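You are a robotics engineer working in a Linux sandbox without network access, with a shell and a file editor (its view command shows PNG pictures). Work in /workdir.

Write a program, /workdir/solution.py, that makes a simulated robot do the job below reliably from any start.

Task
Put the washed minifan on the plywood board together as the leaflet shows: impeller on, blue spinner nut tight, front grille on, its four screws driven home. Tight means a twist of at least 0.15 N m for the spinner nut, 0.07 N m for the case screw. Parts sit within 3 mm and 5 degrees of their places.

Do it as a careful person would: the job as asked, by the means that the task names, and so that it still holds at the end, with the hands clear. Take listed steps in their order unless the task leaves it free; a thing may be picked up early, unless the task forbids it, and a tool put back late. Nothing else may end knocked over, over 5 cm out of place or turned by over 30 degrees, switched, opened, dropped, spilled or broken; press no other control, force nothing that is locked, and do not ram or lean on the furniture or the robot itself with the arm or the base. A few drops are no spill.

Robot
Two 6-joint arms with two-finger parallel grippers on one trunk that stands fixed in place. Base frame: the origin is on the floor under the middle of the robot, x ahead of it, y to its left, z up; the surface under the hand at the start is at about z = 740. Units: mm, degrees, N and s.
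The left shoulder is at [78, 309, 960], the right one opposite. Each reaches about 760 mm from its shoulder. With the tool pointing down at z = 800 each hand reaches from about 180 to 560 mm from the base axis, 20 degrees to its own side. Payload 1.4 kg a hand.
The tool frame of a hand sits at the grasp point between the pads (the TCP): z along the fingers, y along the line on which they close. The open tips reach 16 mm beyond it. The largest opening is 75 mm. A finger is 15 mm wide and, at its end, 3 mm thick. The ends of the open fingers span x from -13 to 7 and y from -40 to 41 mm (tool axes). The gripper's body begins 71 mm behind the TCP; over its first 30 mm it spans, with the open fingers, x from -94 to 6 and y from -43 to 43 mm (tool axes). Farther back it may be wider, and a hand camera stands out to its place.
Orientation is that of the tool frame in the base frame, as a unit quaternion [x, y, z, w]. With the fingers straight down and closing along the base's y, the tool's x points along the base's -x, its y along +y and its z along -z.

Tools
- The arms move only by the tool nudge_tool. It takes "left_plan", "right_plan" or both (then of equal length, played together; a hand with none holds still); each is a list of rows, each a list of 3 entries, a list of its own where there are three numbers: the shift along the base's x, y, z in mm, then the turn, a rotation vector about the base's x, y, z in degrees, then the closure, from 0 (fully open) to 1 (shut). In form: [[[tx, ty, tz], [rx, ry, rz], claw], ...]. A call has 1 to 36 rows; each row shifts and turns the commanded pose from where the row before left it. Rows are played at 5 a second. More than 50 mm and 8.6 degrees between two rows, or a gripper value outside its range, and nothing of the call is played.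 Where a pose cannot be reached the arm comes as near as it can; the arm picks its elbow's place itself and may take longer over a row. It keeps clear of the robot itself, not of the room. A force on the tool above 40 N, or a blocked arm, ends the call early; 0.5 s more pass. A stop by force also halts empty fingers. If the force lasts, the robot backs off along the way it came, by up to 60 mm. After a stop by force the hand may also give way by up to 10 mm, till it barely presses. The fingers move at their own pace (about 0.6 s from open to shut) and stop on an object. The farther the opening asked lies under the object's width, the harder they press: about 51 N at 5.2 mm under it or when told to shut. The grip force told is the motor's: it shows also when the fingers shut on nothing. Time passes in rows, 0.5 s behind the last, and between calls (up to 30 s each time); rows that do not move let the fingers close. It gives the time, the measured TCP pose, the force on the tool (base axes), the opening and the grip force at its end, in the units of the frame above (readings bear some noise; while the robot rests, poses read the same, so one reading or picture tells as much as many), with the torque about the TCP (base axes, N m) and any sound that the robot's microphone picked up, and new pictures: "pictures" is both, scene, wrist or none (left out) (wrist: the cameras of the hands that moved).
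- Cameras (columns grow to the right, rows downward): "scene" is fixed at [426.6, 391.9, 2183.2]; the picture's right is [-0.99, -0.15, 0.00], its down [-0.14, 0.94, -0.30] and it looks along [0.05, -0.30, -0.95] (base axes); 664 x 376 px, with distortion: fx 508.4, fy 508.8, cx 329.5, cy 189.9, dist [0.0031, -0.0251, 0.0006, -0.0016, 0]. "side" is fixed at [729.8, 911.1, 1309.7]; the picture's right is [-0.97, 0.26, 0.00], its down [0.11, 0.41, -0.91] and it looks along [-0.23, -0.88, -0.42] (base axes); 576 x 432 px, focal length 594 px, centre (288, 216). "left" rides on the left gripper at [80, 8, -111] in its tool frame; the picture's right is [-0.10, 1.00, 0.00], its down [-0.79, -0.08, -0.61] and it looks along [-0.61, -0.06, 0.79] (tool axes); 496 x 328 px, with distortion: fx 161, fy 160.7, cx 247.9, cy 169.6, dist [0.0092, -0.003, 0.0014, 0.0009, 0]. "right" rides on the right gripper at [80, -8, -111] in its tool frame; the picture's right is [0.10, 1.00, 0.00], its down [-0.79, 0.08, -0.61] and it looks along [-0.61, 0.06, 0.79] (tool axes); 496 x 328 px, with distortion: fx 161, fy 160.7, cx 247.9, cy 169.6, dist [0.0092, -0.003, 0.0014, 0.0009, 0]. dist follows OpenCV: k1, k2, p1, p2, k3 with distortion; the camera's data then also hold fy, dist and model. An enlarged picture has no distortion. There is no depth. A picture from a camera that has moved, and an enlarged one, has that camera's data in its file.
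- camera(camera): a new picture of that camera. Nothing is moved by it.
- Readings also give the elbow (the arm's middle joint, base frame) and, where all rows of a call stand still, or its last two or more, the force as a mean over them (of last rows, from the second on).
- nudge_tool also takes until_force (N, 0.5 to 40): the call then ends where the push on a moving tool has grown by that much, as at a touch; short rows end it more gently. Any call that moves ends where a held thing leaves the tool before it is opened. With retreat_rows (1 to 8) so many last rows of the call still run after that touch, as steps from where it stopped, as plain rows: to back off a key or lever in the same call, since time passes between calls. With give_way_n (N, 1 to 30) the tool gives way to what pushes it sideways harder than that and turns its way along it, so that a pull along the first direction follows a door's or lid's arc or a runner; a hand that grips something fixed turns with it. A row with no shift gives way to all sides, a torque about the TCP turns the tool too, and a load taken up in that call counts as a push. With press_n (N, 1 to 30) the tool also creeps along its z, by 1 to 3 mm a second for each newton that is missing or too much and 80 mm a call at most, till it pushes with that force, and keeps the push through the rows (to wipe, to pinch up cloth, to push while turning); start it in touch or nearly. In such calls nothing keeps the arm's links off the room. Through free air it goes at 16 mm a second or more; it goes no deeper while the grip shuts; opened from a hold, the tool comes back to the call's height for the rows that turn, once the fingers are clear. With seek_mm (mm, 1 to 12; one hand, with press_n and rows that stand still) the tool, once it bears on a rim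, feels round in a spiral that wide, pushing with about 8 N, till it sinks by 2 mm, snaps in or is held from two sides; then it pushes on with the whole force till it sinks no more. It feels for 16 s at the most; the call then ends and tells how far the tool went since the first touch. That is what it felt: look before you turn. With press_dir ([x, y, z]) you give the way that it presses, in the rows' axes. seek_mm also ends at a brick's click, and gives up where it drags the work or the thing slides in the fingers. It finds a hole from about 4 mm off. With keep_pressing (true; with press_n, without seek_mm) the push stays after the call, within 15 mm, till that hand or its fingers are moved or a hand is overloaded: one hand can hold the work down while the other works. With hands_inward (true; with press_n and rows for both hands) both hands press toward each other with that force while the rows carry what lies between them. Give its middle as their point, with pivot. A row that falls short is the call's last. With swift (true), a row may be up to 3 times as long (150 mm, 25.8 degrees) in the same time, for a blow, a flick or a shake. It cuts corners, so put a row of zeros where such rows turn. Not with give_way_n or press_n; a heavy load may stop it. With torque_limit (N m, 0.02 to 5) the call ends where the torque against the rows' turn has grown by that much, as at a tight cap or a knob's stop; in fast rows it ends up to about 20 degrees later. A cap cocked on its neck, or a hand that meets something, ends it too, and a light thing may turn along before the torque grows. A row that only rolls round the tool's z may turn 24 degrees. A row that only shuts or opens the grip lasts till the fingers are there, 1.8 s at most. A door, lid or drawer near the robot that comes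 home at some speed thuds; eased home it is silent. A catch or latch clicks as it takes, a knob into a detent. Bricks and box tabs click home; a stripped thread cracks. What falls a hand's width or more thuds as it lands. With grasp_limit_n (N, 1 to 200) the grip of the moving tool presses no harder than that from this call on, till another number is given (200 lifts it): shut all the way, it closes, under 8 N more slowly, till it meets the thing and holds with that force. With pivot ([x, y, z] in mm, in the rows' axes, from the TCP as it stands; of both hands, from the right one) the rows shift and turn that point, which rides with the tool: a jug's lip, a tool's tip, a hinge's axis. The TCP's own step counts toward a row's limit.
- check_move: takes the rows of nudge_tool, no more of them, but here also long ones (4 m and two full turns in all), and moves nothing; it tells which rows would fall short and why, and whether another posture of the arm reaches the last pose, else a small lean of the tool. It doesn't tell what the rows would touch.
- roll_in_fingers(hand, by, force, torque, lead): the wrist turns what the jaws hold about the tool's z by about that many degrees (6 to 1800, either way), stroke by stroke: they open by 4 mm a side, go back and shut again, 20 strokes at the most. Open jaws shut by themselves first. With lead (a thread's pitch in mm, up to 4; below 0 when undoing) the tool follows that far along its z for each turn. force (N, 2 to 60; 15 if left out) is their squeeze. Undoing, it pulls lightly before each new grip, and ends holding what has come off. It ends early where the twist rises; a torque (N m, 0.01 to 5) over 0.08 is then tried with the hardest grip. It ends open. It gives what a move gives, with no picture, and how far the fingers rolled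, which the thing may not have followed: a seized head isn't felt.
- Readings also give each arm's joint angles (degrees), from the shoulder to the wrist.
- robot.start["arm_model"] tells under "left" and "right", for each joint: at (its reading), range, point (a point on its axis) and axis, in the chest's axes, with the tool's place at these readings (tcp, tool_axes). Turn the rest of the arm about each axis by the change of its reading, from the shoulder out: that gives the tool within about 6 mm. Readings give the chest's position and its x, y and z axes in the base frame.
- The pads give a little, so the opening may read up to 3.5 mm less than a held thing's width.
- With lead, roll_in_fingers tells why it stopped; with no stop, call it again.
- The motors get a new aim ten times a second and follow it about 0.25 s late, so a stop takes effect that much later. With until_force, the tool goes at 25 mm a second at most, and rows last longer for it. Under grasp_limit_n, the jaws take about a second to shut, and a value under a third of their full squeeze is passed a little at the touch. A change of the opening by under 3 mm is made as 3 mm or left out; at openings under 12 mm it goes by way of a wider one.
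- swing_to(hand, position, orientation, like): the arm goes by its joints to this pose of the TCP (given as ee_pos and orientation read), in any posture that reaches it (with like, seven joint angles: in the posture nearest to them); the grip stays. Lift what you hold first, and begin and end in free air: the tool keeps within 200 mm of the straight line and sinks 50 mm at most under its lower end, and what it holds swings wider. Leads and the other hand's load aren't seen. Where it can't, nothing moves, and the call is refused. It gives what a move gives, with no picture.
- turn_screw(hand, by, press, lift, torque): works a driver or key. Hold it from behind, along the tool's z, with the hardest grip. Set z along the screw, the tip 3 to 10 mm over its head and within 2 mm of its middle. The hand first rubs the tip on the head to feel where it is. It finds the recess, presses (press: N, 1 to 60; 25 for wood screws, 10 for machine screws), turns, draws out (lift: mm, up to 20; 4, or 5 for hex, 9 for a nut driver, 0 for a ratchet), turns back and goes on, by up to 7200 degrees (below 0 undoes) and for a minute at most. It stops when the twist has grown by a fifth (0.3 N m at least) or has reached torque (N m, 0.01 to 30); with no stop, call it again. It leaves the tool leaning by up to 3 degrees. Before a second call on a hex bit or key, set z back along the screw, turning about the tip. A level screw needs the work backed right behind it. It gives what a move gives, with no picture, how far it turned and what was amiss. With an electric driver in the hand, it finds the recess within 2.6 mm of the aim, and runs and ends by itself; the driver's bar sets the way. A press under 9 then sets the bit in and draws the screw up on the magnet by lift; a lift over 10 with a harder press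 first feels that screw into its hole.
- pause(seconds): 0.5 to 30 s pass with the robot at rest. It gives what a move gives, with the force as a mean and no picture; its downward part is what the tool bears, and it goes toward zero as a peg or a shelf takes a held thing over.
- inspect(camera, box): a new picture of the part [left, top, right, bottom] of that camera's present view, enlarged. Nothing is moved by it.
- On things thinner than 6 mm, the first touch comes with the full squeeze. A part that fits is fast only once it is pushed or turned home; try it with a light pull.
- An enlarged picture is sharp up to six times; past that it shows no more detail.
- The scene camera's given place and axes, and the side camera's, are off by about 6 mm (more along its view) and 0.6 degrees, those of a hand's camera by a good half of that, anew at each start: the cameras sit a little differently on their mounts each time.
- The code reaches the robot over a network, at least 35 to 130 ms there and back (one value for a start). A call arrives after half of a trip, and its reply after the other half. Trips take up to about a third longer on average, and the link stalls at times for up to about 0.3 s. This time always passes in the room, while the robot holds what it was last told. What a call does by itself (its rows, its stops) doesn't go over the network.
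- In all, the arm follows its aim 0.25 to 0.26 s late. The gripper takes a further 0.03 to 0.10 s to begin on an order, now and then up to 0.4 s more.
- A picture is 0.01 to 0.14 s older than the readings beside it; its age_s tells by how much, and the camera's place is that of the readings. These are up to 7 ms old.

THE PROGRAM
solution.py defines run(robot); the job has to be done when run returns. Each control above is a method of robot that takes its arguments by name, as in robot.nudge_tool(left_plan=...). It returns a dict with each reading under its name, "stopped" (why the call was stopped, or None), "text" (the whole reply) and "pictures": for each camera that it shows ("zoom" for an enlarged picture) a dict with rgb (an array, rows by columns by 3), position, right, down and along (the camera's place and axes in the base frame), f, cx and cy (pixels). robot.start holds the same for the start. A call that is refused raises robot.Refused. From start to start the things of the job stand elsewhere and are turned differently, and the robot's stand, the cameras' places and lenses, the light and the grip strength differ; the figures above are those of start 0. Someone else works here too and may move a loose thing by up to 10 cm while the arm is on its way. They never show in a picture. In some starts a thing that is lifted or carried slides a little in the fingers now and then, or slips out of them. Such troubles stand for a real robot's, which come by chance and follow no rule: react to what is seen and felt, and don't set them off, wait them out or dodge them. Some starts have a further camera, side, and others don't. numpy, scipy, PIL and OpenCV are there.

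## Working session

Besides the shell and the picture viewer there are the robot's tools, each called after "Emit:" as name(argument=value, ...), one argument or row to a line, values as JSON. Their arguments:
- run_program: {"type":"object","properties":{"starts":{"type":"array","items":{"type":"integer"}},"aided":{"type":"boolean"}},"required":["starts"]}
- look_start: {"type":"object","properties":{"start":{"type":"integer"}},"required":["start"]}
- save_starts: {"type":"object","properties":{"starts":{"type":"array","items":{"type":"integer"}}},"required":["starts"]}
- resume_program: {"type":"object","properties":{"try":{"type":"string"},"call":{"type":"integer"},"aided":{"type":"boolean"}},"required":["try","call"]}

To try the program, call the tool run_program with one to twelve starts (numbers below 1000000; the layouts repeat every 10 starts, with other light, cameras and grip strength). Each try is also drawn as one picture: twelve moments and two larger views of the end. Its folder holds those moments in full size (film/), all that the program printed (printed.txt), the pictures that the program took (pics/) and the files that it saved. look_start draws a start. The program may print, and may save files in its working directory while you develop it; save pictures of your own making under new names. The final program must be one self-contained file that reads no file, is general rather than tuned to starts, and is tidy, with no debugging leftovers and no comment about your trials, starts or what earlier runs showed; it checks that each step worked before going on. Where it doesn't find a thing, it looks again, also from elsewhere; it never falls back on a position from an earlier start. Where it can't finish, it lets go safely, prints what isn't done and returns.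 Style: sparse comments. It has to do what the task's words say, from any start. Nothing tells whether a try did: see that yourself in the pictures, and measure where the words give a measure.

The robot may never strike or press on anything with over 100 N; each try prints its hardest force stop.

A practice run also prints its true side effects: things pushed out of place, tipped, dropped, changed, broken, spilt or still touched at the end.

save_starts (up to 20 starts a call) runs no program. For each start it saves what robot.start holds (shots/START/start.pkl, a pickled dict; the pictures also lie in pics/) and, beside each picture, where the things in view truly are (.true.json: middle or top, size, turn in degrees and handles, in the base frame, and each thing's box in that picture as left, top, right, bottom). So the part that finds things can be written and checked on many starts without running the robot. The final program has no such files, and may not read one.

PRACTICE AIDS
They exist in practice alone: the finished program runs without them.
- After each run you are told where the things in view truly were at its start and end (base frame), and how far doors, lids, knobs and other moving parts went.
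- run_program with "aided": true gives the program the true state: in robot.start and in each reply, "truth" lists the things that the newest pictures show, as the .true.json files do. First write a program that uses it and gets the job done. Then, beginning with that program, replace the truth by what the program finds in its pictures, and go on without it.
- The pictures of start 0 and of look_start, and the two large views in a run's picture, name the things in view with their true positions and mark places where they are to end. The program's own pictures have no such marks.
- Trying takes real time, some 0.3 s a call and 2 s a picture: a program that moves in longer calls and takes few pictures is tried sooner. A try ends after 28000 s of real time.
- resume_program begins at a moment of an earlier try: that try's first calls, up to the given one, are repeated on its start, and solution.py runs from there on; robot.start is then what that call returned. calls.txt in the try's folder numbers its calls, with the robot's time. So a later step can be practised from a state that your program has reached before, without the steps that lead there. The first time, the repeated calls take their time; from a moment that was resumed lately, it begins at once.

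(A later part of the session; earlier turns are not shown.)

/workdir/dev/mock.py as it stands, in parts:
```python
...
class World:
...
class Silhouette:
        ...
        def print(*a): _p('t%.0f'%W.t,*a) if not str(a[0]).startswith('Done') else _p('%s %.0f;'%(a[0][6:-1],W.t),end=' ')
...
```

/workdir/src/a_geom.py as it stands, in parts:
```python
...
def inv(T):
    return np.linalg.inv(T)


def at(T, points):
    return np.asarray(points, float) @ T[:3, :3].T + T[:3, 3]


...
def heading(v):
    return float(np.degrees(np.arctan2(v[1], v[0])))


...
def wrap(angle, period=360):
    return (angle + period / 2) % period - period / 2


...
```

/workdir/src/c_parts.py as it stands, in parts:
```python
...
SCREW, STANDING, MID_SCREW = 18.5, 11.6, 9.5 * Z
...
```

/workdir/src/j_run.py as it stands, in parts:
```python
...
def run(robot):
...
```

```bash
cd /workdir && sed -n 44,62p dev/mock.py | cut -c1-260; cat > dev/mock43.py <<'EOF'
import sys,os; N=eval(sys.argv[1]); KW=eval('dict(%s)'%sys.argv[2]); sys.argv=['x']
exec(open('/workdir/dev/mock.py').read().split("if __name__")[0])
def tr(name,fmt):
    f=globals()[name]
    def g(*a,**k):
        try: r=f(*a,**k)
        except Failed as e: print('  t%.0f'%W.t,name,'FAILED',e); raise
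        print('  t%.0f'%W.t,name,fmt(r,*a)); return r
    globals()[name]=g
np.set_printoptions(precision=0,suppress=True)
tr('take_fallen',lambda r,h,seen,hole,k:(r,k,bool(h.load),at(inv(h.board)@seen,MID_SCREW)))
tr('stray_grips',lambda r,h,seen,k:(len(r),[(int(wrap(y-heading(seen[:3,2]))),l) for y,l,o in r[:3]]))
tr('stand_screw',lambda r,h,e,hole:(r,hole))
for n in N:
    W=World(n%20,**dict(dict(seed=n),**KW)); run(W); print(n,W.t,[round(float(t.T[2,3]),1) for t in W.things])
EOF
OMP_NUM_THREADS=1 timeout 500 python3 dev/mock43.py "[5]" "slip=.3,catch=.1,blind=.03" | cut -c1-160
```

```text
    def drop(w,s,fell=False):
        t=w.held[s]; w.held[s]=None; w.twist[s]=0
        if t=='peg': return
        T=inv(w.board)@w.where(t); t.hand=None; p=T[:3,3]; yaw=heading(T[:3,0])
        if t in(w.imp,w.nut,w.gr) and norm(p[:2])<4 and not fell:
            t.on='fan'; t.T=shift(z={w.imp:IMPELLER_SEAT,w.nut:max(NUT_START-t.turns,NUT_SEAT),w.gr:0}[t])@spin(yaw)
        elif t in w.screws and not fell and T[2,2]>.95 and np.linalg.norm((HOLES-p)[:,:2],axis=1).min()<3:
            t.on='hole'; t.T=pose(HOLES[np.linalg.norm((HOLES-p)[:,:2],axis=1).argmin()]+(HEAD_LOOSE-SCREW)*Z)
            if w.rng.random()<w.catch/2: t.T=shift(4,1,4)@t.T
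        elif t in w.screws and not fell and T[2,2]>.95 and np.linalg.norm((HOLDERS-p)[:,:2],axis=1).min()<3: t.on='holder'; t.T=pose(p*(1,1,0)+(STANDING-70-SCREW)*Z)
        else:
            part=(LYING_SCREW if (w.rng.random()<.5 if fell else abs(T[2,2])<.8) else UPTURNED_SCREW if (w.rng.random()<.6 if fell else T[2,2]<0) else UPRIGHT_SCREW) if t in w.screws else t.part; t.on=None; m=at(T,part.middle)
            if fell:
                m=m+w.rng.normal(0,15,3); m[:2]=unit(m[:2])*max(norm(m[:2]),215 if t is w.gr else 90 if t in w.screws else 180)
            if part in(LYING_SCREW,DRIVER): yaw=w.rng.uniform(0,360) if fell else heading(T[:3,2])
            if not fell and abs(m[2]+87-at(part.rest,part.middle)[2])>6: print('   !! released in the air',part.name,m)
            t.T=pose((m[0],m[1],-87-14*(abs(m[:2])>BOARD_SIZE/2).any()))@spin(yaw)@pose(-at(part.rest,part.middle)*X)@part.rest
        w.say('fell' if fell else 'released',t.part.name,t.on,t.T[:3,3])
    def nudge_tool(w,swift=False,torque_limit=None,grasp_limit_n=None,**k):
Done: board in reach.
Done: impeller on.
Done: spinner nut tight.
Done: grille on.
  t404 stand_screw (False, array([-76.,  76.,   0.]))
  t444 stand_screw (True, array([-76.,  76.,   0.]))
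  t483 stand_screw (True, array([-76., -76.,   0.]))
  t501 stand_screw (False, array([76., 76.,  0.]))
  t541 stray_grips (0, [])
  t541 take_fallen (False, 0, False, array([ 87., -22., -83.]))
  t544 stray_grips (56, [(-180, -15), (-45, 32), (-150, -15)])
  t568 take_fallen (True, 1, False, array([193., -82., -78.]))
  t580 stray_grips (0, [])
  t580 take_fallen (False, 0, False, array([ 87., -22., -83.]))
  t583 stray_grips (63, [(165, -15), (165, -30), (-180, 0)])
  t619 take_fallen (True, 1, False, array([233., -47., -83.]))
  t632 stray_grips (0, [])
  t632 take_fallen (False, 0, False, array([ 87., -22., -83.]))
  t651 take_fallen (True, 1, True, array([261., -15., -83.]))
  t700 stand_screw (True, array([76., 76.,  0.]))
  t740 stray_grips (0, [])
  t740 take_fallen (False, 0, False, array([ 87., -22., -83.]))
  t750 stray_grips (0, [])
  t750 take_fallen (False, 1, False, array([ 87., -22., -83.]))
  t760 stray_grips (0, [])
  t760 take_fallen (False, 2, False, array([ 87., -22., -83.]))
  t843 stray_grips (0, [])
  t843 take_fallen (False, 0, False, array([ 87., -22., -83.]))
  t852 stray_grips (0, [])
  t852 take_fallen (False, 1, False, array([ 87., -22., -83.]))
  t863 stray_grips (0, [])
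  t863 take_fallen (False, 2, False, array([ 87., -22., -83.]))
  t945 stray_grips (0, [])
  t945 take_fallen (False, 0, False, array([ 87., -22., -83.]))
  t955 stray_grips (0, [])
  t955 take_fallen (False, 1, False, array([ 87., -22., -83.]))
  t965 stray_grips (0, [])
  t965 take_fallen (False, 2, False, array([ 87., -22., -83.]))
  t1047 stray_grips (0, [])
  t1047 take_fallen (False, 0, False, array([ 87., -22., -83.]))
  t1057 stray_grips (0, [])
  t1057 take_fallen (False, 1, False, array([ 87., -22., -83.]))
Not done: screws in (1 of the screws could not be stood in the holes).
Not done: screws driven home.
Done: left hand empty.
Done: left hand clear.
Done: right hand empty.
Done: board back.
Done: screwdriver back.
Done: right hand clear.
5 1137.900000000068 [-41.0, -11.0, 0.0, -80.0, -4.2, -4.2, -84.6, -4.2]
```

```bash
cd /workdir && cat src/*.py > solution.py && cp -r src old/src_042 && md5sum solution.py && grep -n "truth\|open(\|pickle" solution.py
```

```text
3c6b864a9487c303449563ed925fbdef  solution.py
```

Emit:
run_program(
  starts=[100,101,102,103,104,105,106,107,108,109,110,111],
)

```text
start 100: the program ran to its end; ended at 2395 s after 1724 calls; force stops 0; side effects: none; picture: runs/042_start100/film.png
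truly, at the start (base frame, mm): fan impeller middle [490.0, -245.0, 769.0], turned -139.0 degrees; front grille middle [790.0, 112.0, 773.0], turned -139.0 degrees; spinner nut middle [606.0, 134.0, 763.0], turned -139.0 degrees; case screw middle [418.0, -108.0, 773.0], turned -139.0 degrees; case screw middle [386.0, -70.0, 773.0], turned -139.0 degrees; case screw middle [384.0, -138.0, 773.0], turned -139.0 degrees; case screw middle [352.0, -100.0, 773.0], turned -139.0 degrees; cross screwdriver middle [353.0, -263.0, 769.0], turned -49.0 degrees; motor cage middle [606.0, -58.0, 797.0], turned -139.0 degrees; perfume box middle [140.0, -479.0, 758.0], turned -142.0 degrees; fan board middle [600.0, -51.0, 780.0], turned -139.0 degrees
truly, at the end (base frame, mm): fan impeller middle [608.0, -46.0, 815.0], turned 178.0 degrees; front grille middle [609.0, -46.0, 853.0], turned -140.0 degrees; spinner nut middle [609.0, -46.0, 839.0], turned -124.0 degrees; case screw middle [716.0, -56.0, 842.0], turned 155.0 degrees; case screw middle [618.0, 61.0, 842.0], turned -102.0 degrees; case screw middle [599.0, -153.0, 842.0], turned 114.0 degrees; case screw middle [501.0, -37.0, 842.0], turned 133.0 degrees; hair oil box middle [196.0, -543.0, 757.0], turned -137.0 degrees; serum box middle [251.0, -608.0, 755.0], turned -136.0 degrees; perfume box middle [140.0, -479.0, 758.0], turned -142.0 degrees; cross screwdriver middle [359.0, -251.0, 767.0], turned -47.0 degrees; mascara box middle [307.0, -672.0, 751.0], turned -134.0 degrees; night cream box middle [105.0, -621.0, 760.0], turned -132.0 degrees; powder box middle [160.0, -686.0, 751.0], turned -145.0 degrees; soap box middle [49.0, -557.0, 754.0], turned -135.0 degrees; lipstick box middle [215.0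, -750.0, 752.0], turned -143.0 degrees
Done: board in reach.
Done: impeller on.
Done: spinner nut tight.
Done: grille on.
Done: screws in.
Done: screws driven home.
Done: left hand empty.
Done: left hand clear.
Done: right hand empty.
Done: board back.
Done: screwdriver back.
Done: right hand clear.

start 101: the program ran to its end; ended at 2210 s after 1556 calls; force stops 0; side effects: none; picture: runs/042_start101/film.png
truly, at the start (base frame, mm): fan impeller middle [491.0, -222.0, 769.0], turned -138.0 degrees; front grille middle [784.0, 140.0, 773.0], turned -138.0 degrees; spinner nut middle [580.0, 155.0, 763.0], turned 47.0 degrees; case screw middle [384.0, -49.0, 773.0], turned -138.0 degrees; cross screwdriver middle [355.0, -242.0, 769.0], turned -48.0 degrees; motor cage middle [603.0, -33.0, 797.0], turned -138.0 degrees; fan board middle [598.0, -26.0, 780.0], turned -138.0 degrees; perfume box middle [146.0, -462.0, 758.0], turned -141.0 degrees
truly, at the end (base frame, mm): fan impeller middle [589.0, -25.0, 815.0], turned -116.0 degrees; front grille middle [589.0, -25.0, 853.0], turned -139.0 degrees; spinner nut middle [589.0, -25.0, 839.0], turned 63.0 degrees; case screw middle [582.0, -133.0, 842.0], turned 164.0 degrees; case screw middle [482.0, -19.0, 842.0], turned 141.0 degrees; hair oil box middle [203.0, -526.0, 757.0], turned -136.0 degrees; serum box middle [260.0, -589.0, 755.0], turned -135.0 degrees; perfume box middle [146.0, -462.0, 758.0], turned -141.0 degrees; cross screwdriver middle [347.0, -240.0, 769.0], turned -48.0 degrees; mascara box middle [316.0, -652.0, 751.0], turned -133.0 degrees; night cream box middle [113.0, -605.0, 760.0], turned -131.0 degrees; powder box middle [170.0, -669.0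, 751.0], turned -144.0 degrees; soap box middle [57.0, -542.0, 754.0], turned -134.0 degrees; lipstick box middle [227.0, -732.0, 752.0], turned -142.0 degrees
Done: board in reach.
Done: impeller on.
Done: spinner nut tight.
Done: grille on.
Done: screws in.
Done: screws driven home.
Done: left hand empty.
Done: left hand clear.
Done: right hand empty.
Done: board back.
Done: screwdriver back.
Done: right hand clear.

start 102: the program ran to its end; ended at 2067 s after 1415 calls; force stops 0; side effects: none; picture: runs/042_start102/film.png
truly, at the start (base frame, mm): fan impeller middle [661.0, -109.0, 769.0], turned -76.0 degrees; front grille middle [480.0, 321.0, 773.0], turned -76.0 degrees; spinner nut middle [377.0, 149.0, 763.0], turned -9.0 degrees; case screw middle [507.0, -110.0, 773.0], turned -76.0 degrees; case screw middle [458.0, -122.0, 773.0], turned -76.0 degrees; case screw middle [517.0, -154.0, 773.0], turned -76.0 degrees; case screw middle [469.0, -166.0, 773.0], turned -76.0 degrees; motor cage middle [547.0, 80.0, 797.0], turned -76.0 degrees; fan board middle [539.0, 78.0, 780.0], turned -76.0 degrees
truly, at the end (base frame, mm): fan impeller middle [538.0, 72.0, 815.0], turned -43.0 degrees; front grille middle [538.0, 73.0, 853.0], turned -77.0 degrees; spinner nut middle [538.0, 72.0, 839.0], turned 29.0 degrees; case screw middle [594.0, 163.0, 842.0], turned -123.0 degrees; case screw middle [446.0, 129.0, 842.0], turned -114.0 degrees; case screw middle [629.0, 15.0, 842.0], turned -132.0 degrees; case screw middle [481.0, -19.0, 842.0], turned -128.0 degrees; cross screwdriver middle [615.0, -240.0, 769.0], turned 13.0 degrees
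Done: board in reach.
Done: impeller on.
Done: spinner nut tight.
Done: grille on.
Done: screws in.
Done: screws driven home.
Done: left hand empty.
Done: left hand clear.
Done: right hand empty.
Done: board back.
Done: screwdriver back.
Done: right hand clear.

start 103: the program ran to its end; ended at 1050 s after 1002 calls; force stops 0; side effects: none; picture: runs/042_start103/film.png
truly, at the start (base frame, mm): fan impeller middle [656.0, -107.0, 769.0], turned -95.0 degrees; front grille middle [625.0, 358.0, 773.0], turned -95.0 degrees; spinner nut middle [477.0, 247.0, 763.0], turned -95.0 degrees; case screw middle [460.0, -53.0, 773.0], turned -95.0 degrees; case screw middle [506.0, -102.0, 773.0], turned -95.0 degrees; case screw middle [456.0, -97.0, 773.0], turned -95.0 degrees; cross screwdriver middle [570.0, -214.0, 769.0], turned -5.0 degrees
truly, at the end (base frame, mm): fan impeller middle [606.0, 118.0, 815.0], turned -140.0 degrees; front grille middle [606.0, 119.0, 854.0], turned -94.0 degrees; spinner nut middle [606.0, 118.0, 839.0], turned -114.0 degrees; case screw middle [688.0, 188.0, 846.0], turned -84.0 degrees; case screw middle [537.0, 200.0, 846.0], turned -70.0 degrees; case screw middle [676.0, 37.0, 846.0], turned -84.0 degrees; perfume box middle [566.0, -517.0, 758.0], turned -98.0 degrees; soap box middle [555.0, -636.0, 754.0], turned -91.0 degrees; hair oil box middle [651.0, -525.0, 757.0], turned -93.0 degrees; cross screwdriver middle [583.0, -205.0, 769.0], turned -3.0 degrees; night cream box middle [639.0, -644.0, 760.0], turned -88.0 degrees
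truly, parts that move: brown carton left bottom flap turns from 90 (shut) to 0 (open) degrees: 0 at the start, 0 to 0 on the way, 0 at the end; brown carton front bottom flap turns from 90 (shut) to 0 (open) degrees: 0 at the start, 0 to 0 on the way, 0 at the end; brown carton left wall turns from 90 (shut) to 0 (open) degrees: 2 at the start, 2 to 2 on the way, 2 at the end
Done: board in reach.
Done: impeller on.
Done: spinner nut tight.
Done: grille on.
Not done: screws in (1 of the screws could not be stood in the holes).
Not done: screws driven home.
Done: left hand empty.
Done: left hand clear.
Done: right hand empty.
Done: board back.
Done: screwdriver back.
Done: right hand clear.

start 104: the program ran to its end; ended at 2191 s after 1565 calls; force stops 0; side effects: none; picture: runs/042_start104/film.png
truly, at the start (base frame, mm): fan impeller middle [525.0, -180.0, 769.0], turned -135.0 degrees; front grille middle [796.0, 199.0, 773.0], turned -135.0 degrees; spinner nut middle [618.0, 223.0, 763.0], turned -77.0 degrees; case screw middle [376.0, -46.0, 773.0], turned -135.0 degrees; cross screwdriver middle [390.0, -209.0, 769.0], turned -45.0 degrees; perfume box middle [195.0, -441.0, 758.0], turned -138.0 degrees; motor cage middle [626.0, 16.0, 797.0], turned -135.0 degrees; fan board middle [620.0, 22.0, 780.0], turned -135.0 degrees; hair oil box middle [255.0, -501.0, 757.0], turned -133.0 degrees
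truly, at the end (base frame, mm): fan impeller middle [610.0, 22.0, 815.0], turned -110.0 degrees; front grille middle [610.0, 22.0, 853.0], turned -135.0 degrees; spinner nut middle [609.0, 22.0, 839.0], turned -100.0 degrees; case screw middle [609.0, -85.0, 842.0], turned 120.0 degrees; case screw middle [502.0, 22.0, 842.0], turned 136.0 degrees; hair oil box middle [255.0, -501.0, 757.0], turned -133.0 degrees; serum box middle [316.0, -560.0, 755.0], turned -132.0 degrees; perfume box middle [195.0, -441.0, 758.0], turned -138.0 degrees; mascara box middle [376.0, -620.0, 751.0], turned -130.0 degrees; night cream box middle [171.0, -586.0, 760.0], turned -128.0 degrees; powder box middle [231.0, -646.0, 751.0], turned -141.0 degrees; soap box middle [111.0, -526.0, 754.0], turned -131.0 degrees; cross screwdriver middle [382.0, -209.0, 769.0], turned -44.0 degrees; lipstick box middle [291.0, -706.0, 752.0], turned -139.0 degrees
Done: board in reach.
Done: impeller on.
Done: spinner nut tight.
Done: grille on.
Done: screws in.
Done: screws driven home.
Done: left hand empty.
Done: left hand clear.
Done: right hand empty.
Done: board back.
Done: screwdriver back.
Done: right hand clear.

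start 105: the program ran to its end; ended at 2187 s after 1551 calls; force stops 0; side effects: none; picture: runs/042_start105/film.png
truly, at the start (base frame, mm): fan impeller middle [497.0, -250.0, 769.0], turned -139.0 degrees; front grille middle [771.0, 85.0, 773.0], turned -140.0 degrees; spinner nut middle [611.0, 130.0, 763.0], turned -139.0 degrees; case screw middle [425.0, -114.0, 773.0], turned -139.0 degrees; case screw middle [392.0, -76.0, 773.0], turned -139.0 degrees; case screw middle [391.0, -143.0, 773.0], turned -139.0 degrees; case screw middle [358.0, -105.0, 773.0], turned -139.0 degrees; cross screwdriver middle [361.0, -268.0, 769.0], turned -49.0 degrees; perfume box middle [149.0, -485.0, 758.0], turned -142.0 degrees; motor cage middle [612.0, -62.0, 797.0], turned -139.0 degrees; fan board middle [607.0, -56.0, 780.0], turned -139.0 degrees; hair oil box middle [204.0, -549.0, 757.0], turned -137.0 degrees
truly, at the end (base frame, mm): fan impeller middle [598.0, -58.0, 815.0], turned -118.0 degrees; front grille middle [599.0, -59.0, 853.0], turned -139.0 degrees; spinner nut middle [598.0, -58.0, 839.0], turned -120.0 degrees; case screw middle [606.0, 49.0, 842.0], turned 133.0 degrees; hair oil box middle [204.0, -549.0, 757.0], turned -137.0 degrees; perfume box middle [149.0, -485.0, 758.0], turned -142.0 degrees; cross screwdriver middle [355.0, -273.0, 769.0], turned -49.0 degrees; serum box middle [260.0, -613.0, 755.0], turned -136.0 degrees; mascara box middle [316.0, -678.0, 751.0], turned -134.0 degrees; night cream box middle [114.0, -628.0, 760.0], turned -132.0 degrees; powder box middle [169.0, -692.0, 751.0], turned -145.0 degrees; lipstick box middle [225.0, -756.0, 752.0], turned -143.0 degrees
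Done: board in reach.
Done: impeller on.
Done: spinner nut tight.
Done: grille on.
Done: screws in.
Done: screws driven home.
Done: left hand empty.
Done: left hand clear.
Done: right hand empty.
Done: board back.
Done: screwdriver back.
Done: right hand clear.

start 106: the program ran to its end; ended at 2345 s after 1646 calls; force stops 0; side effects: none; picture: runs/042_start106/film.png
truly, at the start (base frame, mm): fan impeller middle [627.0, -197.0, 769.0], turned -105.0 degrees; front grille middle [671.0, 267.0, 773.0], turned -105.0 degrees; spinner nut middle [507.0, 181.0, 763.0], turned -105.0 degrees; case screw middle [491.0, -125.0, 773.0], turned -105.0 degrees; case screw middle [479.0, -168.0, 773.0], turned -105.0 degrees; case screw middle [431.0, -156.0, 773.0], turned -105.0 degrees; cross screwdriver middle [525.0, -289.0, 769.0], turned -15.0 degrees; motor cage middle [616.0, 23.0, 797.0], turned -105.0 degrees; fan board middle [608.0, 25.0, 780.0], turned -105.0 degrees
truly, at the end (base frame, mm): fan impeller middle [602.0, 27.0, 815.0], turned -72.0 degrees; front grille middle [602.0, 28.0, 853.0], turned -103.0 degrees; spinner nut middle [601.0, 27.0, 839.0], turned -76.0 degrees; case screw middle [510.0, -30.0, 842.0], turned -124.0 degrees; perfume box middle [472.0, -587.0, 758.0], turned -108.0 degrees; cross screwdriver middle [526.0, -290.0, 769.0], turned -13.0 degrees; hair oil box middle [554.0, -609.0, 757.0], turned -103.0 degrees; soap box middle [442.0, -703.0, 754.0], turned -101.0 degrees; night cream box middle [524.0, -725.0, 760.0], turned -98.0 degrees; serum box middle [637.0, -631.0, 755.0], turned -102.0 degrees
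Done: board in reach.
Done: impeller on.
Done: spinner nut tight.
Done: grille on.
Done: screws in.
Done: screws driven home.
Done: left hand empty.
Done: left hand clear.
Done: right hand empty.
Done: board back.
Done: screwdriver back.
Done: right hand clear.

start 107: the program ran to its end; ended at 2067 s after 1432 calls; force stops 0; side effects: none; picture: runs/042_start107/film.png
truly, at the start (base frame, mm): fan impeller middle [614.0, -230.0, 769.0], turned -101.0 degrees; front grille middle [630.0, 236.0, 773.0], turned -101.0 degrees; spinner nut middle [465.0, 151.0, 763.0], turned -26.0 degrees; case screw middle [474.0, -167.0, 773.0], turned -101.0 degrees; case screw middle [425.0, -157.0, 773.0], turned -101.0 degrees; case screw middle [465.0, -211.0, 773.0], turned -101.0 degrees; case screw middle [416.0, -201.0, 773.0], turned -101.0 degrees; cross screwdriver middle [518.0, -328.0, 769.0], turned -11.0 degrees; motor cage middle [590.0, -11.0, 797.0], turned -101.0 degrees; fan board middle [581.0, -9.0, 780.0], turned -101.0 degrees
truly, at the end (base frame, mm): fan impeller middle [589.0, -4.0, 815.0], turned -70.0 degrees; front grille middle [589.0, -4.0, 853.0], turned -101.0 degrees; spinner nut middle [589.0, -5.0, 839.0], turned 0.0 degrees; case screw middle [678.0, 55.0, 842.0], turned -134.0 degrees; case screw middle [529.0, 85.0, 842.0], turned -134.0 degrees; case screw middle [649.0, -94.0, 842.0], turned -148.0 degrees; case screw middle [500.0, -64.0, 842.0], turned -142.0 degrees; cross screwdriver middle [528.0, -323.0, 769.0], turned -11.0 degrees; perfume box middle [484.0, -629.0, 758.0], turned -104.0 degrees; hair oil box middle [567.0, -646.0, 757.0], turned -99.0 degrees; soap box middle [461.0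, -747.0, 754.0], turned -97.0 degrees
Done: board in reach.
Done: impeller on.
Done: spinner nut tight.
Done: grille on.
Done: screws in.
Done: screws driven home.
Done: left hand empty.
Done: left hand clear.
Done: right hand empty.
Done: board back.
Done: screwdriver back.
Done: right hand clear.

start 108: the program ran to its end; ended at 2216 s after 1632 calls; force stops 0; side effects: none; picture: runs/042_start108/film.png
truly, at the start (base frame, mm): fan impeller middle [494.0, -202.0, 769.0], turned -137.0 degrees; front grille middle [806.0, 162.0, 773.0], turned -61.0 degrees; spinner nut middle [596.0, 181.0, 763.0], turned -137.0 degrees; case screw middle [418.0, -68.0, 773.0], turned -137.0 degrees; case screw middle [384.0, -32.0, 773.0], turned -137.0 degrees; case screw middle [385.0, -99.0, 773.0], turned -137.0 degrees; case screw middle [351.0, -62.0, 773.0], turned -137.0 degrees; cross screwdriver middle [359.0, -225.0, 769.0], turned -47.0 degrees; motor cage middle [603.0, -11.0, 797.0], turned -137.0 degrees; perfume box middle [155.0, -449.0, 758.0], turned -140.0 degrees; fan board middle [598.0, -4.0, 780.0], turned -137.0 degrees; hair oil box middle [212.0, -511.0, 757.0], turned -135.0 degrees
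truly, at the end (base frame, mm): fan impeller middle [606.0, -2.0, 815.0], turned 159.0 degrees; front grille middle [607.0, -2.0, 853.0], turned -48.0 degrees; spinner nut middle [607.0, -2.0, 839.0], turned -154.0 degrees; case screw middle [613.0, 106.0, 842.0], turned 144.0 degrees; case screw middle [601.0, -109.0, 842.0], turned 122.0 degrees; case screw middle [499.0, 4.0, 842.0], turned 119.0 degrees; hair oil box middle [212.0, -511.0, 757.0], turned -135.0 degrees; serum box middle [270.0, -573.0, 755.0], turned -134.0 degrees; perfume box middle [155.0, -449.0, 758.0], turned -140.0 degrees; mascara box middle [328.0, -636.0, 751.0], turned -132.0 degrees; cross screwdriver middle [367.0, -220.0, 769.0], turned -48.0 degrees; night cream box middle [124.0, -593.0, 760.0], turned -130.0 degrees; powder box middle [182.0, -655.0, 751.0], turned -143.0 degrees; lipstick box middle [240.0, -717.0, 752.0], turned -141.0 degrees
Done: board in reach.
Done: impeller on.
Done: spinner nut tight.
Done: grille on.
Done: screws in.
Done: screws driven home.
Done: left hand empty.
Done: left hand clear.
Done: right hand empty.
Done: board back.
Done: screwdriver back.
Done: right hand clear.

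start 109: the program ran to its end; ended at 2276 s after 1597 calls; force stops 0; side effects: none; picture: runs/042_start109/film.png
truly, at the start (base frame, mm): fan impeller middle [668.0, -205.0, 769.0], turned -99.0 degrees; front grille middle [664.0, 261.0, 773.0], turned -99.0 degrees; spinner nut middle [510.0, 159.0, 763.0], turned -99.0 degrees; case screw middle [525.0, -147.0, 773.0], turned -99.0 degrees; case screw middle [475.0, -139.0, 773.0], turned -99.0 degrees; case screw middle [518.0, -192.0, 773.0], turned -99.0 degrees; case screw middle [468.0, -184.0, 773.0], turned -99.0 degrees; perfume box middle [554.0, -609.0, 758.0], turned -102.0 degrees; cross screwdriver middle [576.0, -307.0, 769.0], turned -9.0 degrees
truly, at the end (base frame, mm): fan impeller middle [635.0, 13.0, 815.0], turned -67.0 degrees; front grille middle [635.0, 13.0, 853.0], turned -100.0 degrees; spinner nut middle [635.0, 13.0, 839.0], turned -73.0 degrees; case screw middle [697.0, -75.0, 842.0], turned -152.0 degrees; case screw middle [547.0, -49.0, 842.0], turned -148.0 degrees; cross screwdriver middle [580.0, -306.0, 769.0], turned -11.0 degrees; perfume box middle [554.0, -609.0, 758.0], turned -102.0 degrees; soap box middle [535.0, -728.0, 754.0], turned -95.0 degrees; hair oil box middle [638.0, -622.0, 757.0], turned -97.0 degrees
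Done: board in reach.
Done: impeller on.
Done: spinner nut tight.
Done: grille on.
Done: screws in.
Done: screws driven home.
Done: left hand empty.
Done: left hand clear.
Done: right hand empty.
Done: board back.
Done: screwdriver back.
Done: right hand clear.

start 110: the program ran to its end; ended at 1008 s after 903 calls; force stops 0; side effects: none; picture: runs/042_start110/film.png
truly, at the start (base frame, mm): fan impeller middle [490.0, -245.0, 769.0], turned -139.0 degrees; front grille middle [790.0, 112.0, 773.0], turned -139.0 degrees; spinner nut middle [606.0, 134.0, 763.0], turned -139.0 degrees; case screw middle [418.0, -108.0, 773.0], turned -139.0 degrees; case screw middle [386.0, -70.0, 773.0], turned -139.0 degrees; case screw middle [384.0, -138.0, 773.0], turned -139.0 degrees; case screw middle [352.0, -100.0, 773.0], turned -139.0 degrees; cross screwdriver middle [353.0, -263.0, 769.0], turned -49.0 degrees; motor cage middle [606.0, -58.0, 797.0], turned -139.0 degrees; perfume box middle [140.0, -479.0, 758.0], turned -142.0 degrees; fan board middle [600.0, -51.0, 780.0], turned -139.0 degrees
truly, at the end (base frame, mm): fan impeller middle [595.0, -47.0, 815.0], turned -118.0 degrees; front grille middle [596.0, -47.0, 854.0], turned -141.0 degrees; spinner nut middle [596.0, -47.0, 839.0], turned -127.0 degrees; case screw middle [703.0, -58.0, 846.0], turned -148.0 degrees; case screw middle [600.0, 57.0, 849.0], turned 139.0 degrees; case screw middle [585.0, -154.0, 846.0], turned -169.0 degrees; case screw middle [489.0, -37.0, 846.0], turned -173.0 degrees; hair oil box middle [196.0, -543.0, 757.0], turned -137.0 degrees; serum box middle [251.0, -608.0, 755.0], turned -136.0 degrees; perfume box middle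 [140.0, -479.0, 758.0], turned -142.0 degrees; cross screwdriver middle [345.0, -254.0, 769.0], turned -50.0 degrees; mascara box middle [307.0, -672.0, 751.0], turned -134.0 degrees; night cream box middle [105.0, -621.0, 760.0], turned -132.0 degrees; powder box middle [160.0, -686.0, 751.0], turned -145.0 degrees; soap box middle [49.0, -557.0, 754.0], turned -135.0 degrees; lipstick box middle [215.0, -750.0, 752.0], turned -143.0 degrees
Done: board in reach.
Done: impeller on.
Done: spinner nut tight.
Done: grille on.
Not done: screws in (1 of the screws could not be stood in the holes).
Not done: screws driven home.
Done: left hand empty.
Done: left hand clear.
Done: right hand empty.
Done: board back.
Done: screwdriver back.
Done: right hand clear.

start 111: the program ran to its end; ended at 950 s after 904 calls; force stops 0; side effects: none; picture: runs/042_start111/film.png
truly, at the start (base frame, mm): fan impeller middle [491.0, -222.0, 769.0], turned -138.0 degrees; front grille middle [784.0, 140.0, 773.0], turned -138.0 degrees; spinner nut middle [580.0, 155.0, 763.0], turned 47.0 degrees; case screw middle [384.0, -49.0, 773.0], turned -138.0 degrees; case screw middle [384.0, -117.0, 773.0], turned -138.0 degrees; case screw middle [350.0, -79.0, 773.0], turned -138.0 degrees; cross screwdriver middle [355.0, -242.0, 769.0], turned -48.0 degrees; motor cage middle [603.0, -33.0, 797.0], turned -138.0 degrees; fan board middle [598.0, -26.0, 780.0], turned -138.0 degrees
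truly, at the end (base frame, mm): fan impeller middle [603.0, -25.0, 815.0], turned -116.0 degrees; front grille middle [603.0, -24.0, 854.0], turned -138.0 degrees; spinner nut middle [602.0, -25.0, 839.0], turned 61.0 degrees; case screw middle [710.0, -31.0, 846.0], turned -144.0 degrees; case screw middle [606.0, 89.0, 850.0], turned 26.0 degrees; case screw middle [597.0, -132.0, 846.0], turned -147.0 degrees; case screw middle [495.0, -19.0, 846.0], turned -171.0 degrees; hair oil box middle [203.0, -526.0, 757.0], turned -136.0 degrees; serum box middle [260.0, -589.0, 755.0], turned -135.0 degrees; perfume box middle [146.0, -462.0, 758.0], turned -141.0 degrees; cross screwdriver middle [360.0, -243.0, 769.0], turned -48.0 degrees; mascara box middle [316.0, -652.0, 751.0], turned -133.0 degrees; night cream box middle [113.0, -605.0, 760.0], turned -131.0 degrees; powder box middle [170.0, -669.0, 751.0], turned -144.0 degrees; lipstick box middle [227.0, -732.0, 752.0], turned -142.0 degrees
Done: board in reach.
Done: impeller on.
Done: spinner nut tight.
Done: grille on.
Not done: screws in (1 of the screws could not be stood in the holes).
Not done: screws driven home.
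Done: left hand empty.
Done: left hand clear.
Done: right hand empty.
Done: board back.
Done: screwdriver back.
Done: right hand clear.
```

```bash
cd /workdir && ls runs/042_start110 && ls runs/042_start110/pics | wc -l && ls runs/042_start110/pics | head -5 && ls runs/042_start110/pics | tail -5 && sed -n '400,404p' runs/042_start110/calls.txt | cut -c1-400; wc runs/042_start110/calls.txt; cat dev/watch.py | cut -c1-230; cat dev/hooks.py | cut -c1-230; cat dev/e40.py; cat dev/mk.sh
```

```text
calls.txt
film
film.png
pics
printed.txt
solution.py
778
000_left.json
000_left.png
000_right.json
000_right.png
000_scene.json
939_zoom.png
942_zoom.json
942_zoom.png
958_zoom.json
958_zoom.png
400 588.4 s check_move
401 592.7 s nudge_tool
402 593.6 s nudge_tool
403 593.7 s inspect
404 594.1 s inspect
  903  3612 19440 runs/042_start110/calls.txt
def wrapf(name, show, owner=None):
    f = getattr(owner, name) if owner else globals()[name]
    def g(*a, **k):
        try: r = f(*a, **k)
        except Failed as e: log('>>', name, 'FAILED', e); raise
        try: log('>>', name, *show(r, *a, **k))
        except Exception as e: log('>> showerr', name, repr(e))
        return r
    g.__name__ = name
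    setattr(owner, name, g) if owner else globals().__setitem__(name, g)
LAST = {}
_getattr = Spy.__getattr__
def _ga(s, k):
    f = _getattr(s, k)
    if k not in ('inspect', 'camera'): return f
    def g(**kw):
        o = f(**kw); LAST.update(truth(o)); return o
    return g
Spy.__getattr__ = _ga
def tr(*names): return [(n[:9], [(t['centre'], t['yaw'], t['tilt']) for t in LAST.get(n, [])]) for n in names]
def trs(p): return [(t['centre'], t['yaw'], t['tilt']) for t in LAST.get('case screw', []) if norm((np.array(t['centre']) - p)[:2]) < 25]
TRUE = {'impeller': 'fan impeller', 'spinner nut': 'spinner nut', 'grille': 'front grille', 'screw': 'case screw', 'screwdriver': 'cross screwdriver'}
now = lambda h: 't%.0f' % h.robot.last.get('time', h.reply['time'])
wrapf('slide_board', lambda r, h, way: (now(h), way, h.board[:3, 3], heading(h.board[:3, 0]), tr('motor cage')))
wrapf('calibrate', lambda r, h: (now(h), h.side, h.bias, h.board[:3, 3], tr('motor cage')))
wrapf('search', lambda r, h, p, *f: (now(h), p.name, at(r, p.middle), 'on board', at(inv(h.board) @ r, p.middle), heading(r[:3, 2]), tr(TRUE[p.name])))
wrapf('seize', lambda r, h, p, *a: (now(h), p.name, r, h.gap, h.load and h.load.held[:3, 3]))
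wrapf('set_on', lambda r, s, *a: (now(s.hand), s.part.name, r, s.place(), 'tilt', between((s.hand.pose @ s.held)[:3, 2], Z)), Load)
wrapf('in_hand', lambda r, s: (s.part.name, r, s.held[:3, 3], s.held[:3, 2]), Load)
wrapf('lay', lambda r, s, *a: (now(s.hand), s.part.name), Load)
wrapf('draw_tight', lambda r, s, *a: (now(s.hand), r, s.swing(), s.hand.twist, s.place()), Load)
wrapf('run_nut_down', lambda r, s: (now(s.hand), r, s.place()))
wrapf('on_shaft', lambda r, h, p, z: (now(h), p.name, r[1], r[0] is not None and offset(h.board @ shift(z=z), r[0]), tr(TRUE[p.name], 'motor cage')))
wrapf('on_cage', lambda r, h: (now(h), r[1], r[0] is not None and offset(h.board, r[0]), tr('front grille', 'motor cage')))
wrapf('find_heads', lambda r, h: (now(h), [(None if t is None else t - k, trs(at(h.board, k))) for k, t in (h.shot() and r).items()]))
wrapf('aim', lambda r, s: (now(s.hand), s.hole[:2], 'top %.2f spot %.2f' % (s.top[2], s.spot[2]), s.place(), 'tilt %.1f' % between(s.tip()[:3, 2], Z), s.held[:3, 3], trs(at(s.hand.board, s.hole))), Drive)
wrapf('sight_tip', lambda r, s: (r and (r[1] - s.spot, r[2][:3, 3] - r[1] - s.place()), trs(at(s.hand.board, s.hole))), Drive)
wrapf('land', lambda r, s: (now(s.hand), s.place(), s.hand.force[2], s.hand.twist), Drive)
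wrapf('turn', lambda r, s, *a, **k: ('%.0f' % s.swing(), s.place(), 'leads', s.leads, 'tip %.2f' % (s.hand.moment @ s.hand.pose[:3, 1]), 'tw', s.hand.twist, s.hand.force[2], s.hand.gap, s.hand.reply[s.hand.side + '_grasp_force']),
def rel(s):
    c = (LAST.get('motor cage') or LAST.get('front grille'))[0]; y = heading(s.hand.board[:3, 0]); B = pose((*c['centre'][:2], 841), rot(Z * (y + wrap(c['yaw'] - y, 90))))
    return [(at(inv(B), t['centre']) - s.hole, t['yaw'], t['tilt']) for t in LAST.get('case screw', []) if norm((at(inv(B), t['centre']) - s.hole)[:2]) < 25]
wrapf('find_tip', lambda r, s, h, fan: (h.side, r and (r[0], r[1][:3, 3] - s.spot, r[1][:3, 2]), 'arm', s.place(), 'TRUE', rel(s)), Insertion)
wrapf('correct', lambda r, s, *a: ('%.2f' % r, s.place(), s.held[:3, 3], s.held[:3, 2]), Guided)
wrapf('hover', lambda r, s, *a: (now(s.hand), s.place()), Insertion)
wrapf('feel_in', lambda r, s, *a: (now(s.hand), s.place(), s.hand.force), Insertion)
_feel = Insertion.feel_in
def _lfeel(s, *a):
    s.hand.shot(at(s.frame, s.spot), 20)
    try: log('>> landed', s.place(), s.hand.force, rel(s))
    except Exception: log('>> landed', s.place(), s.hand.force)
    return _feel(s, *a)
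Insertion.feel_in = _lfeel
wrapf('set_in', lambda r, s: (now(s.hand), r, s.hole[:2], s.place(), s.hand.force, s.hand.shot() and rel(s)), Insertion)
wrapf('stand_screw', lambda r, h, e, hole: (now(h), r, h.shot() and trs(at(h.board, hole))))
def loose(h): return [(at(inv(h.board), t['centre']), t['tilt']) for t in LAST.get('case screw', []) if t['centre'][2] < 771 or t['tilt'] > 10]
wrapf('steel_round', lambda r, h, x, y: (now(h), x, y, r, 'TRUE', h.shot() and loose(h)))
wrapf('stray_grips', lambda r, h, seen, k: (k, len(r), [(int(wrap(y - heading(seen[:3, 2]))), l, int(o)) for y, l, o in r[:4]]))
wrapf("move_screw", lambda r, h, seen, k: (now(h), r, 'TRUE', h.shot() and loose(h)))
wrapf('take_fallen', lambda r, h, seen, hole, k: (now(h), r, bool(h.load), at(inv(h.board) @ seen, MID_SCREW), '%.1f' % seen[2, 2]))
wrapf('find_again', lambda r, h: (now(h), h.board[:3, 3]))
wrapf('strokes', lambda r, s, n: (now(s.hand), r), Drive)
wrapf('drive_screw', lambda r, h, e, hole: (now(h), hole, trs(at(h.board, hole))))
for _k in ('draw_board', 'put_impeller', 'put_nut', 'put_grille', 'put_screws', 'drive_screws', 'return_driver', 'return_board'):
    wrapf(_k, lambda r, *h: (now(h[0]), 'call', h[0].robot.n))
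_run = run


# ======== development only
import pickle, time, sys
np.set_printoptions(precision=2, suppress=True, linewidth=190)
_log = None; _n = [0]; _t0 = time.time()
def log(*a):
    global _log
    _log = _log or open('log.txt', 'w')
    print(*a, file=_log, flush=True)
class Spy:
    def __init__(s, r): s.r = r; s.n = 0; s.last = r.start
    def __getattr__(s, k):
        f = getattr(s.r, k)
        if not callable(f) or k == 'Refused': return f
        def g(**kw):
            o = f(**kw); s.n += 1; s.last = o
            if k == 'check_move' and 'fall short' in o['text']: log('   check', s.n, len(list(kw.values())[0]), o['text'][:170].replace('\n', ' '))
            return o
        return g
def truth(o):
    th = {}
    for t in o.get('truth', []): th.setdefault(t['name'], []).append(t)
    return th
_move = Hand.move
def _lmove(s, *a, **k):
    r = _move(s, *a, **k); o = s.reply; b = inv(s.board) @ s.pose
    log('#%d %s t%.1f %s at' % (s.robot.n, sys._getframe(1).f_code.co_name, o['time'], s.side[0]), b[:3, 3], 'err', s.reading[:3, 3] - s.aim[:3, 3], rotvec(s.reading @ inv(s.aim)),
        'F', s.force, 'M', o[s.side + '_moment'], 'gap', s.gap, o[s.side + '_grasp_force'], r or '', note(o))
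    return r
Hand.move = _lmove
_fit = Fit.__init__
def _lfit(s, shot, model, guess, doubt, tries=4):
    t = time.time(); _fit(s, shot, model, guess, doubt, tries); _n[0] += 1
    name = 'f%03d_%s' % (_n[0], model.__name__.strip('<>'))
    log('   ', name, 'score %.2f n %d' % (s.score, s.count), 'off', offset(guess, s.pose), '%.1fs' % (time.time() - t))
    pickle.dump(dict(rgb=cv2.imencode('.png', shot.rgb.astype(np.uint8))[1], free=cv2.imencode('.png', shot.free)[1], f=shot.f, centre=shot.centre, camera=shot.camera, guess=guess, doubt=doubt, tries=tries,
                     pose=s.pose, score=s.score, information=s.information, meta=getattr(shot, 'meta', None), model=model.__name__, pixel=Edges(shot, model, s.pose).pixel), open(name + '.pkl', 'wb'))
Fit.__init__ = _lfit
_sil = Silhouette.__init__
def _lsil(s, shot, poses, reach):
    t = time.time(); _sil(s, shot, poses, reach); _n[0] += 1; name = 's%03d_%d' % (_n[0], reach); B = shot.meta['board']; m = at(s.pose, MID_SCREW)
    near = [(np.array(t['centre']) - m, t['tilt']) for t in LAST.get('case screw', []) if norm(np.array(t['centre']) - m) < 25]
    log('   ', name, 'score %.2f' % s.score, at(inv(B), m), 'z %.1f hd %.0f' % (s.pose[2, 2], heading((inv(B) @ s.pose)[:3, 2])), 'moved', m - at(poses[0], MID_SCREW), near, '%.1fs' % (time.time() - t))
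    px = shot.pixel(at(s.pose, np.vstack([cylinder(2.5, 0, 1), cylinder(4.5, 14, 18)])))
    pickle.dump(dict(rgb=cv2.imencode('.png', shot.rgb.astype(np.uint8))[1], free=cv2.imencode('.png', shot.free)[1], f=shot.f, centre=shot.centre, camera=shot.camera, poses=poses, reach=reach,
                     pose=s.pose, score=s.score, meta=shot.meta, pixel=px, true=LAST.get('case screw')), open(name + '.pkl', 'wb'))
Silhouette.__init__ = _lsil
def keep(shot, name):
    pickle.dump(dict(rgb=cv2.imencode('.png', shot.rgb.astype(np.uint8))[1], free=cv2.imencode('.png', shot.free)[1], f=shot.f, centre=shot.centre, camera=shot.camera, meta=getattr(shot, 'meta', None)), open(name + '.pkl', 'wb'))
def true_board(o):
    t = truth(o).get('fan board'); return t and (t[0]['centre'], t[0]['yaw'])
def note(o):
    return ' | '.join(l for l in o['text'].split('\n') if not l.startswith(('left_', 'right_', 'time:', 'chest', 'truth', 'left joints', 'right joints')) and l.strip())[:330]
import base64, zlib
def checkpoint(robot, name, hands, **more):
    st = {h.side: {k: v for k, v in h.__dict__.items() if k not in ('robot', 'reply', 'wide', 'claw_')} for h in hands}
    for h in hands: st[h.side]['wide'] = (h.wide.f, h.wide.centre, h.wide.free.shape)
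    pickle.dump(dict(call=robot.n, hands=st, more=more), open('ck_%s.pkl' % name, 'wb')); log('CHECKPOINT', name, robot.n)
def restore(robot):
    d = pickle.loads(base64.b64decode(STATE)); hs = []; robot.n = d['call']
    for side in ('left', 'right'):
        h = Hand.__new__(Hand); h.__dict__.update(d['hands'][side]); h.robot = robot; f, c, sh = h.wide
        h.wide = Shot(dict(rgb=np.zeros(sh + (3,)), f=f, cx=c[0], cy=c[1]), np.eye(4)); h.reply = robot.start; hs.append(h)
    return hs[0], hs[1], d['more']
def tell(robot, *names):
    for t in robot.last.get('truth', []):
        if t['name'] in names: log('      TRUE', t['name'], t['centre'], t['yaw'], t['tilt'], t['foot_top_z'])
def snap(hand, name, point, radius):
    s = hand.shot(point, radius); keep(s, name); return s
_shot = Hand.shot
def _lshot(s, *a, **k):
    r = _shot(s, *a, **k); o = s.robot.last; z = o['pictures']['zoom']
    r.meta = dict(side=s.side, base=s.base, joints=s.joints, bias=s.bias, mount=s.mount, board=s.board, gap=s.gap, aim=s.aim, q7=s.reply[s.side + '_joint angles'], nominal=Shot(z).camera, hand=s.pose)
    return r
Hand.shot = _lshot
def which(robot):
    return {(427, 392, 2183): 0, (-199, 170, 1553): 1, (663, -369, 1670): 2, (495, -937, 1241): 3, (-372, 214, 1212): 4, (483, 953, 1227): 5, (186, 120, 1801): 6, (109, -720, 1111): 7, (-183, 270, 1545): 8, (190, -966, 1233): 9, (
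_run = run
_travel = Hand.travel
def _dtravel(s, goal, height=80, gap=None):
    if s.robot.last.get('time', 0) > LIMIT[0]: LIMIT[0] += 300; raise s.robot.Refused('time')
    return _travel(s, goal, height, gap)
Hand.travel = _dtravel
_ground = Ground.__init__
def _kground(s, shot, frame, z, *a):
    _ground(s, shot, frame, z, *a); _n[0] += 1; keep(shot, 'g%03d_%d' % (_n[0], z))
Ground.__init__ = _kground
LIMIT = [2750]
def run(robot):
    _run(Spy(robot))
#!/bin/bash
cd /workdir; cat src/*.py dev/hooks.py "$@" > solution.py; python3 -m py_compile solution.py
```

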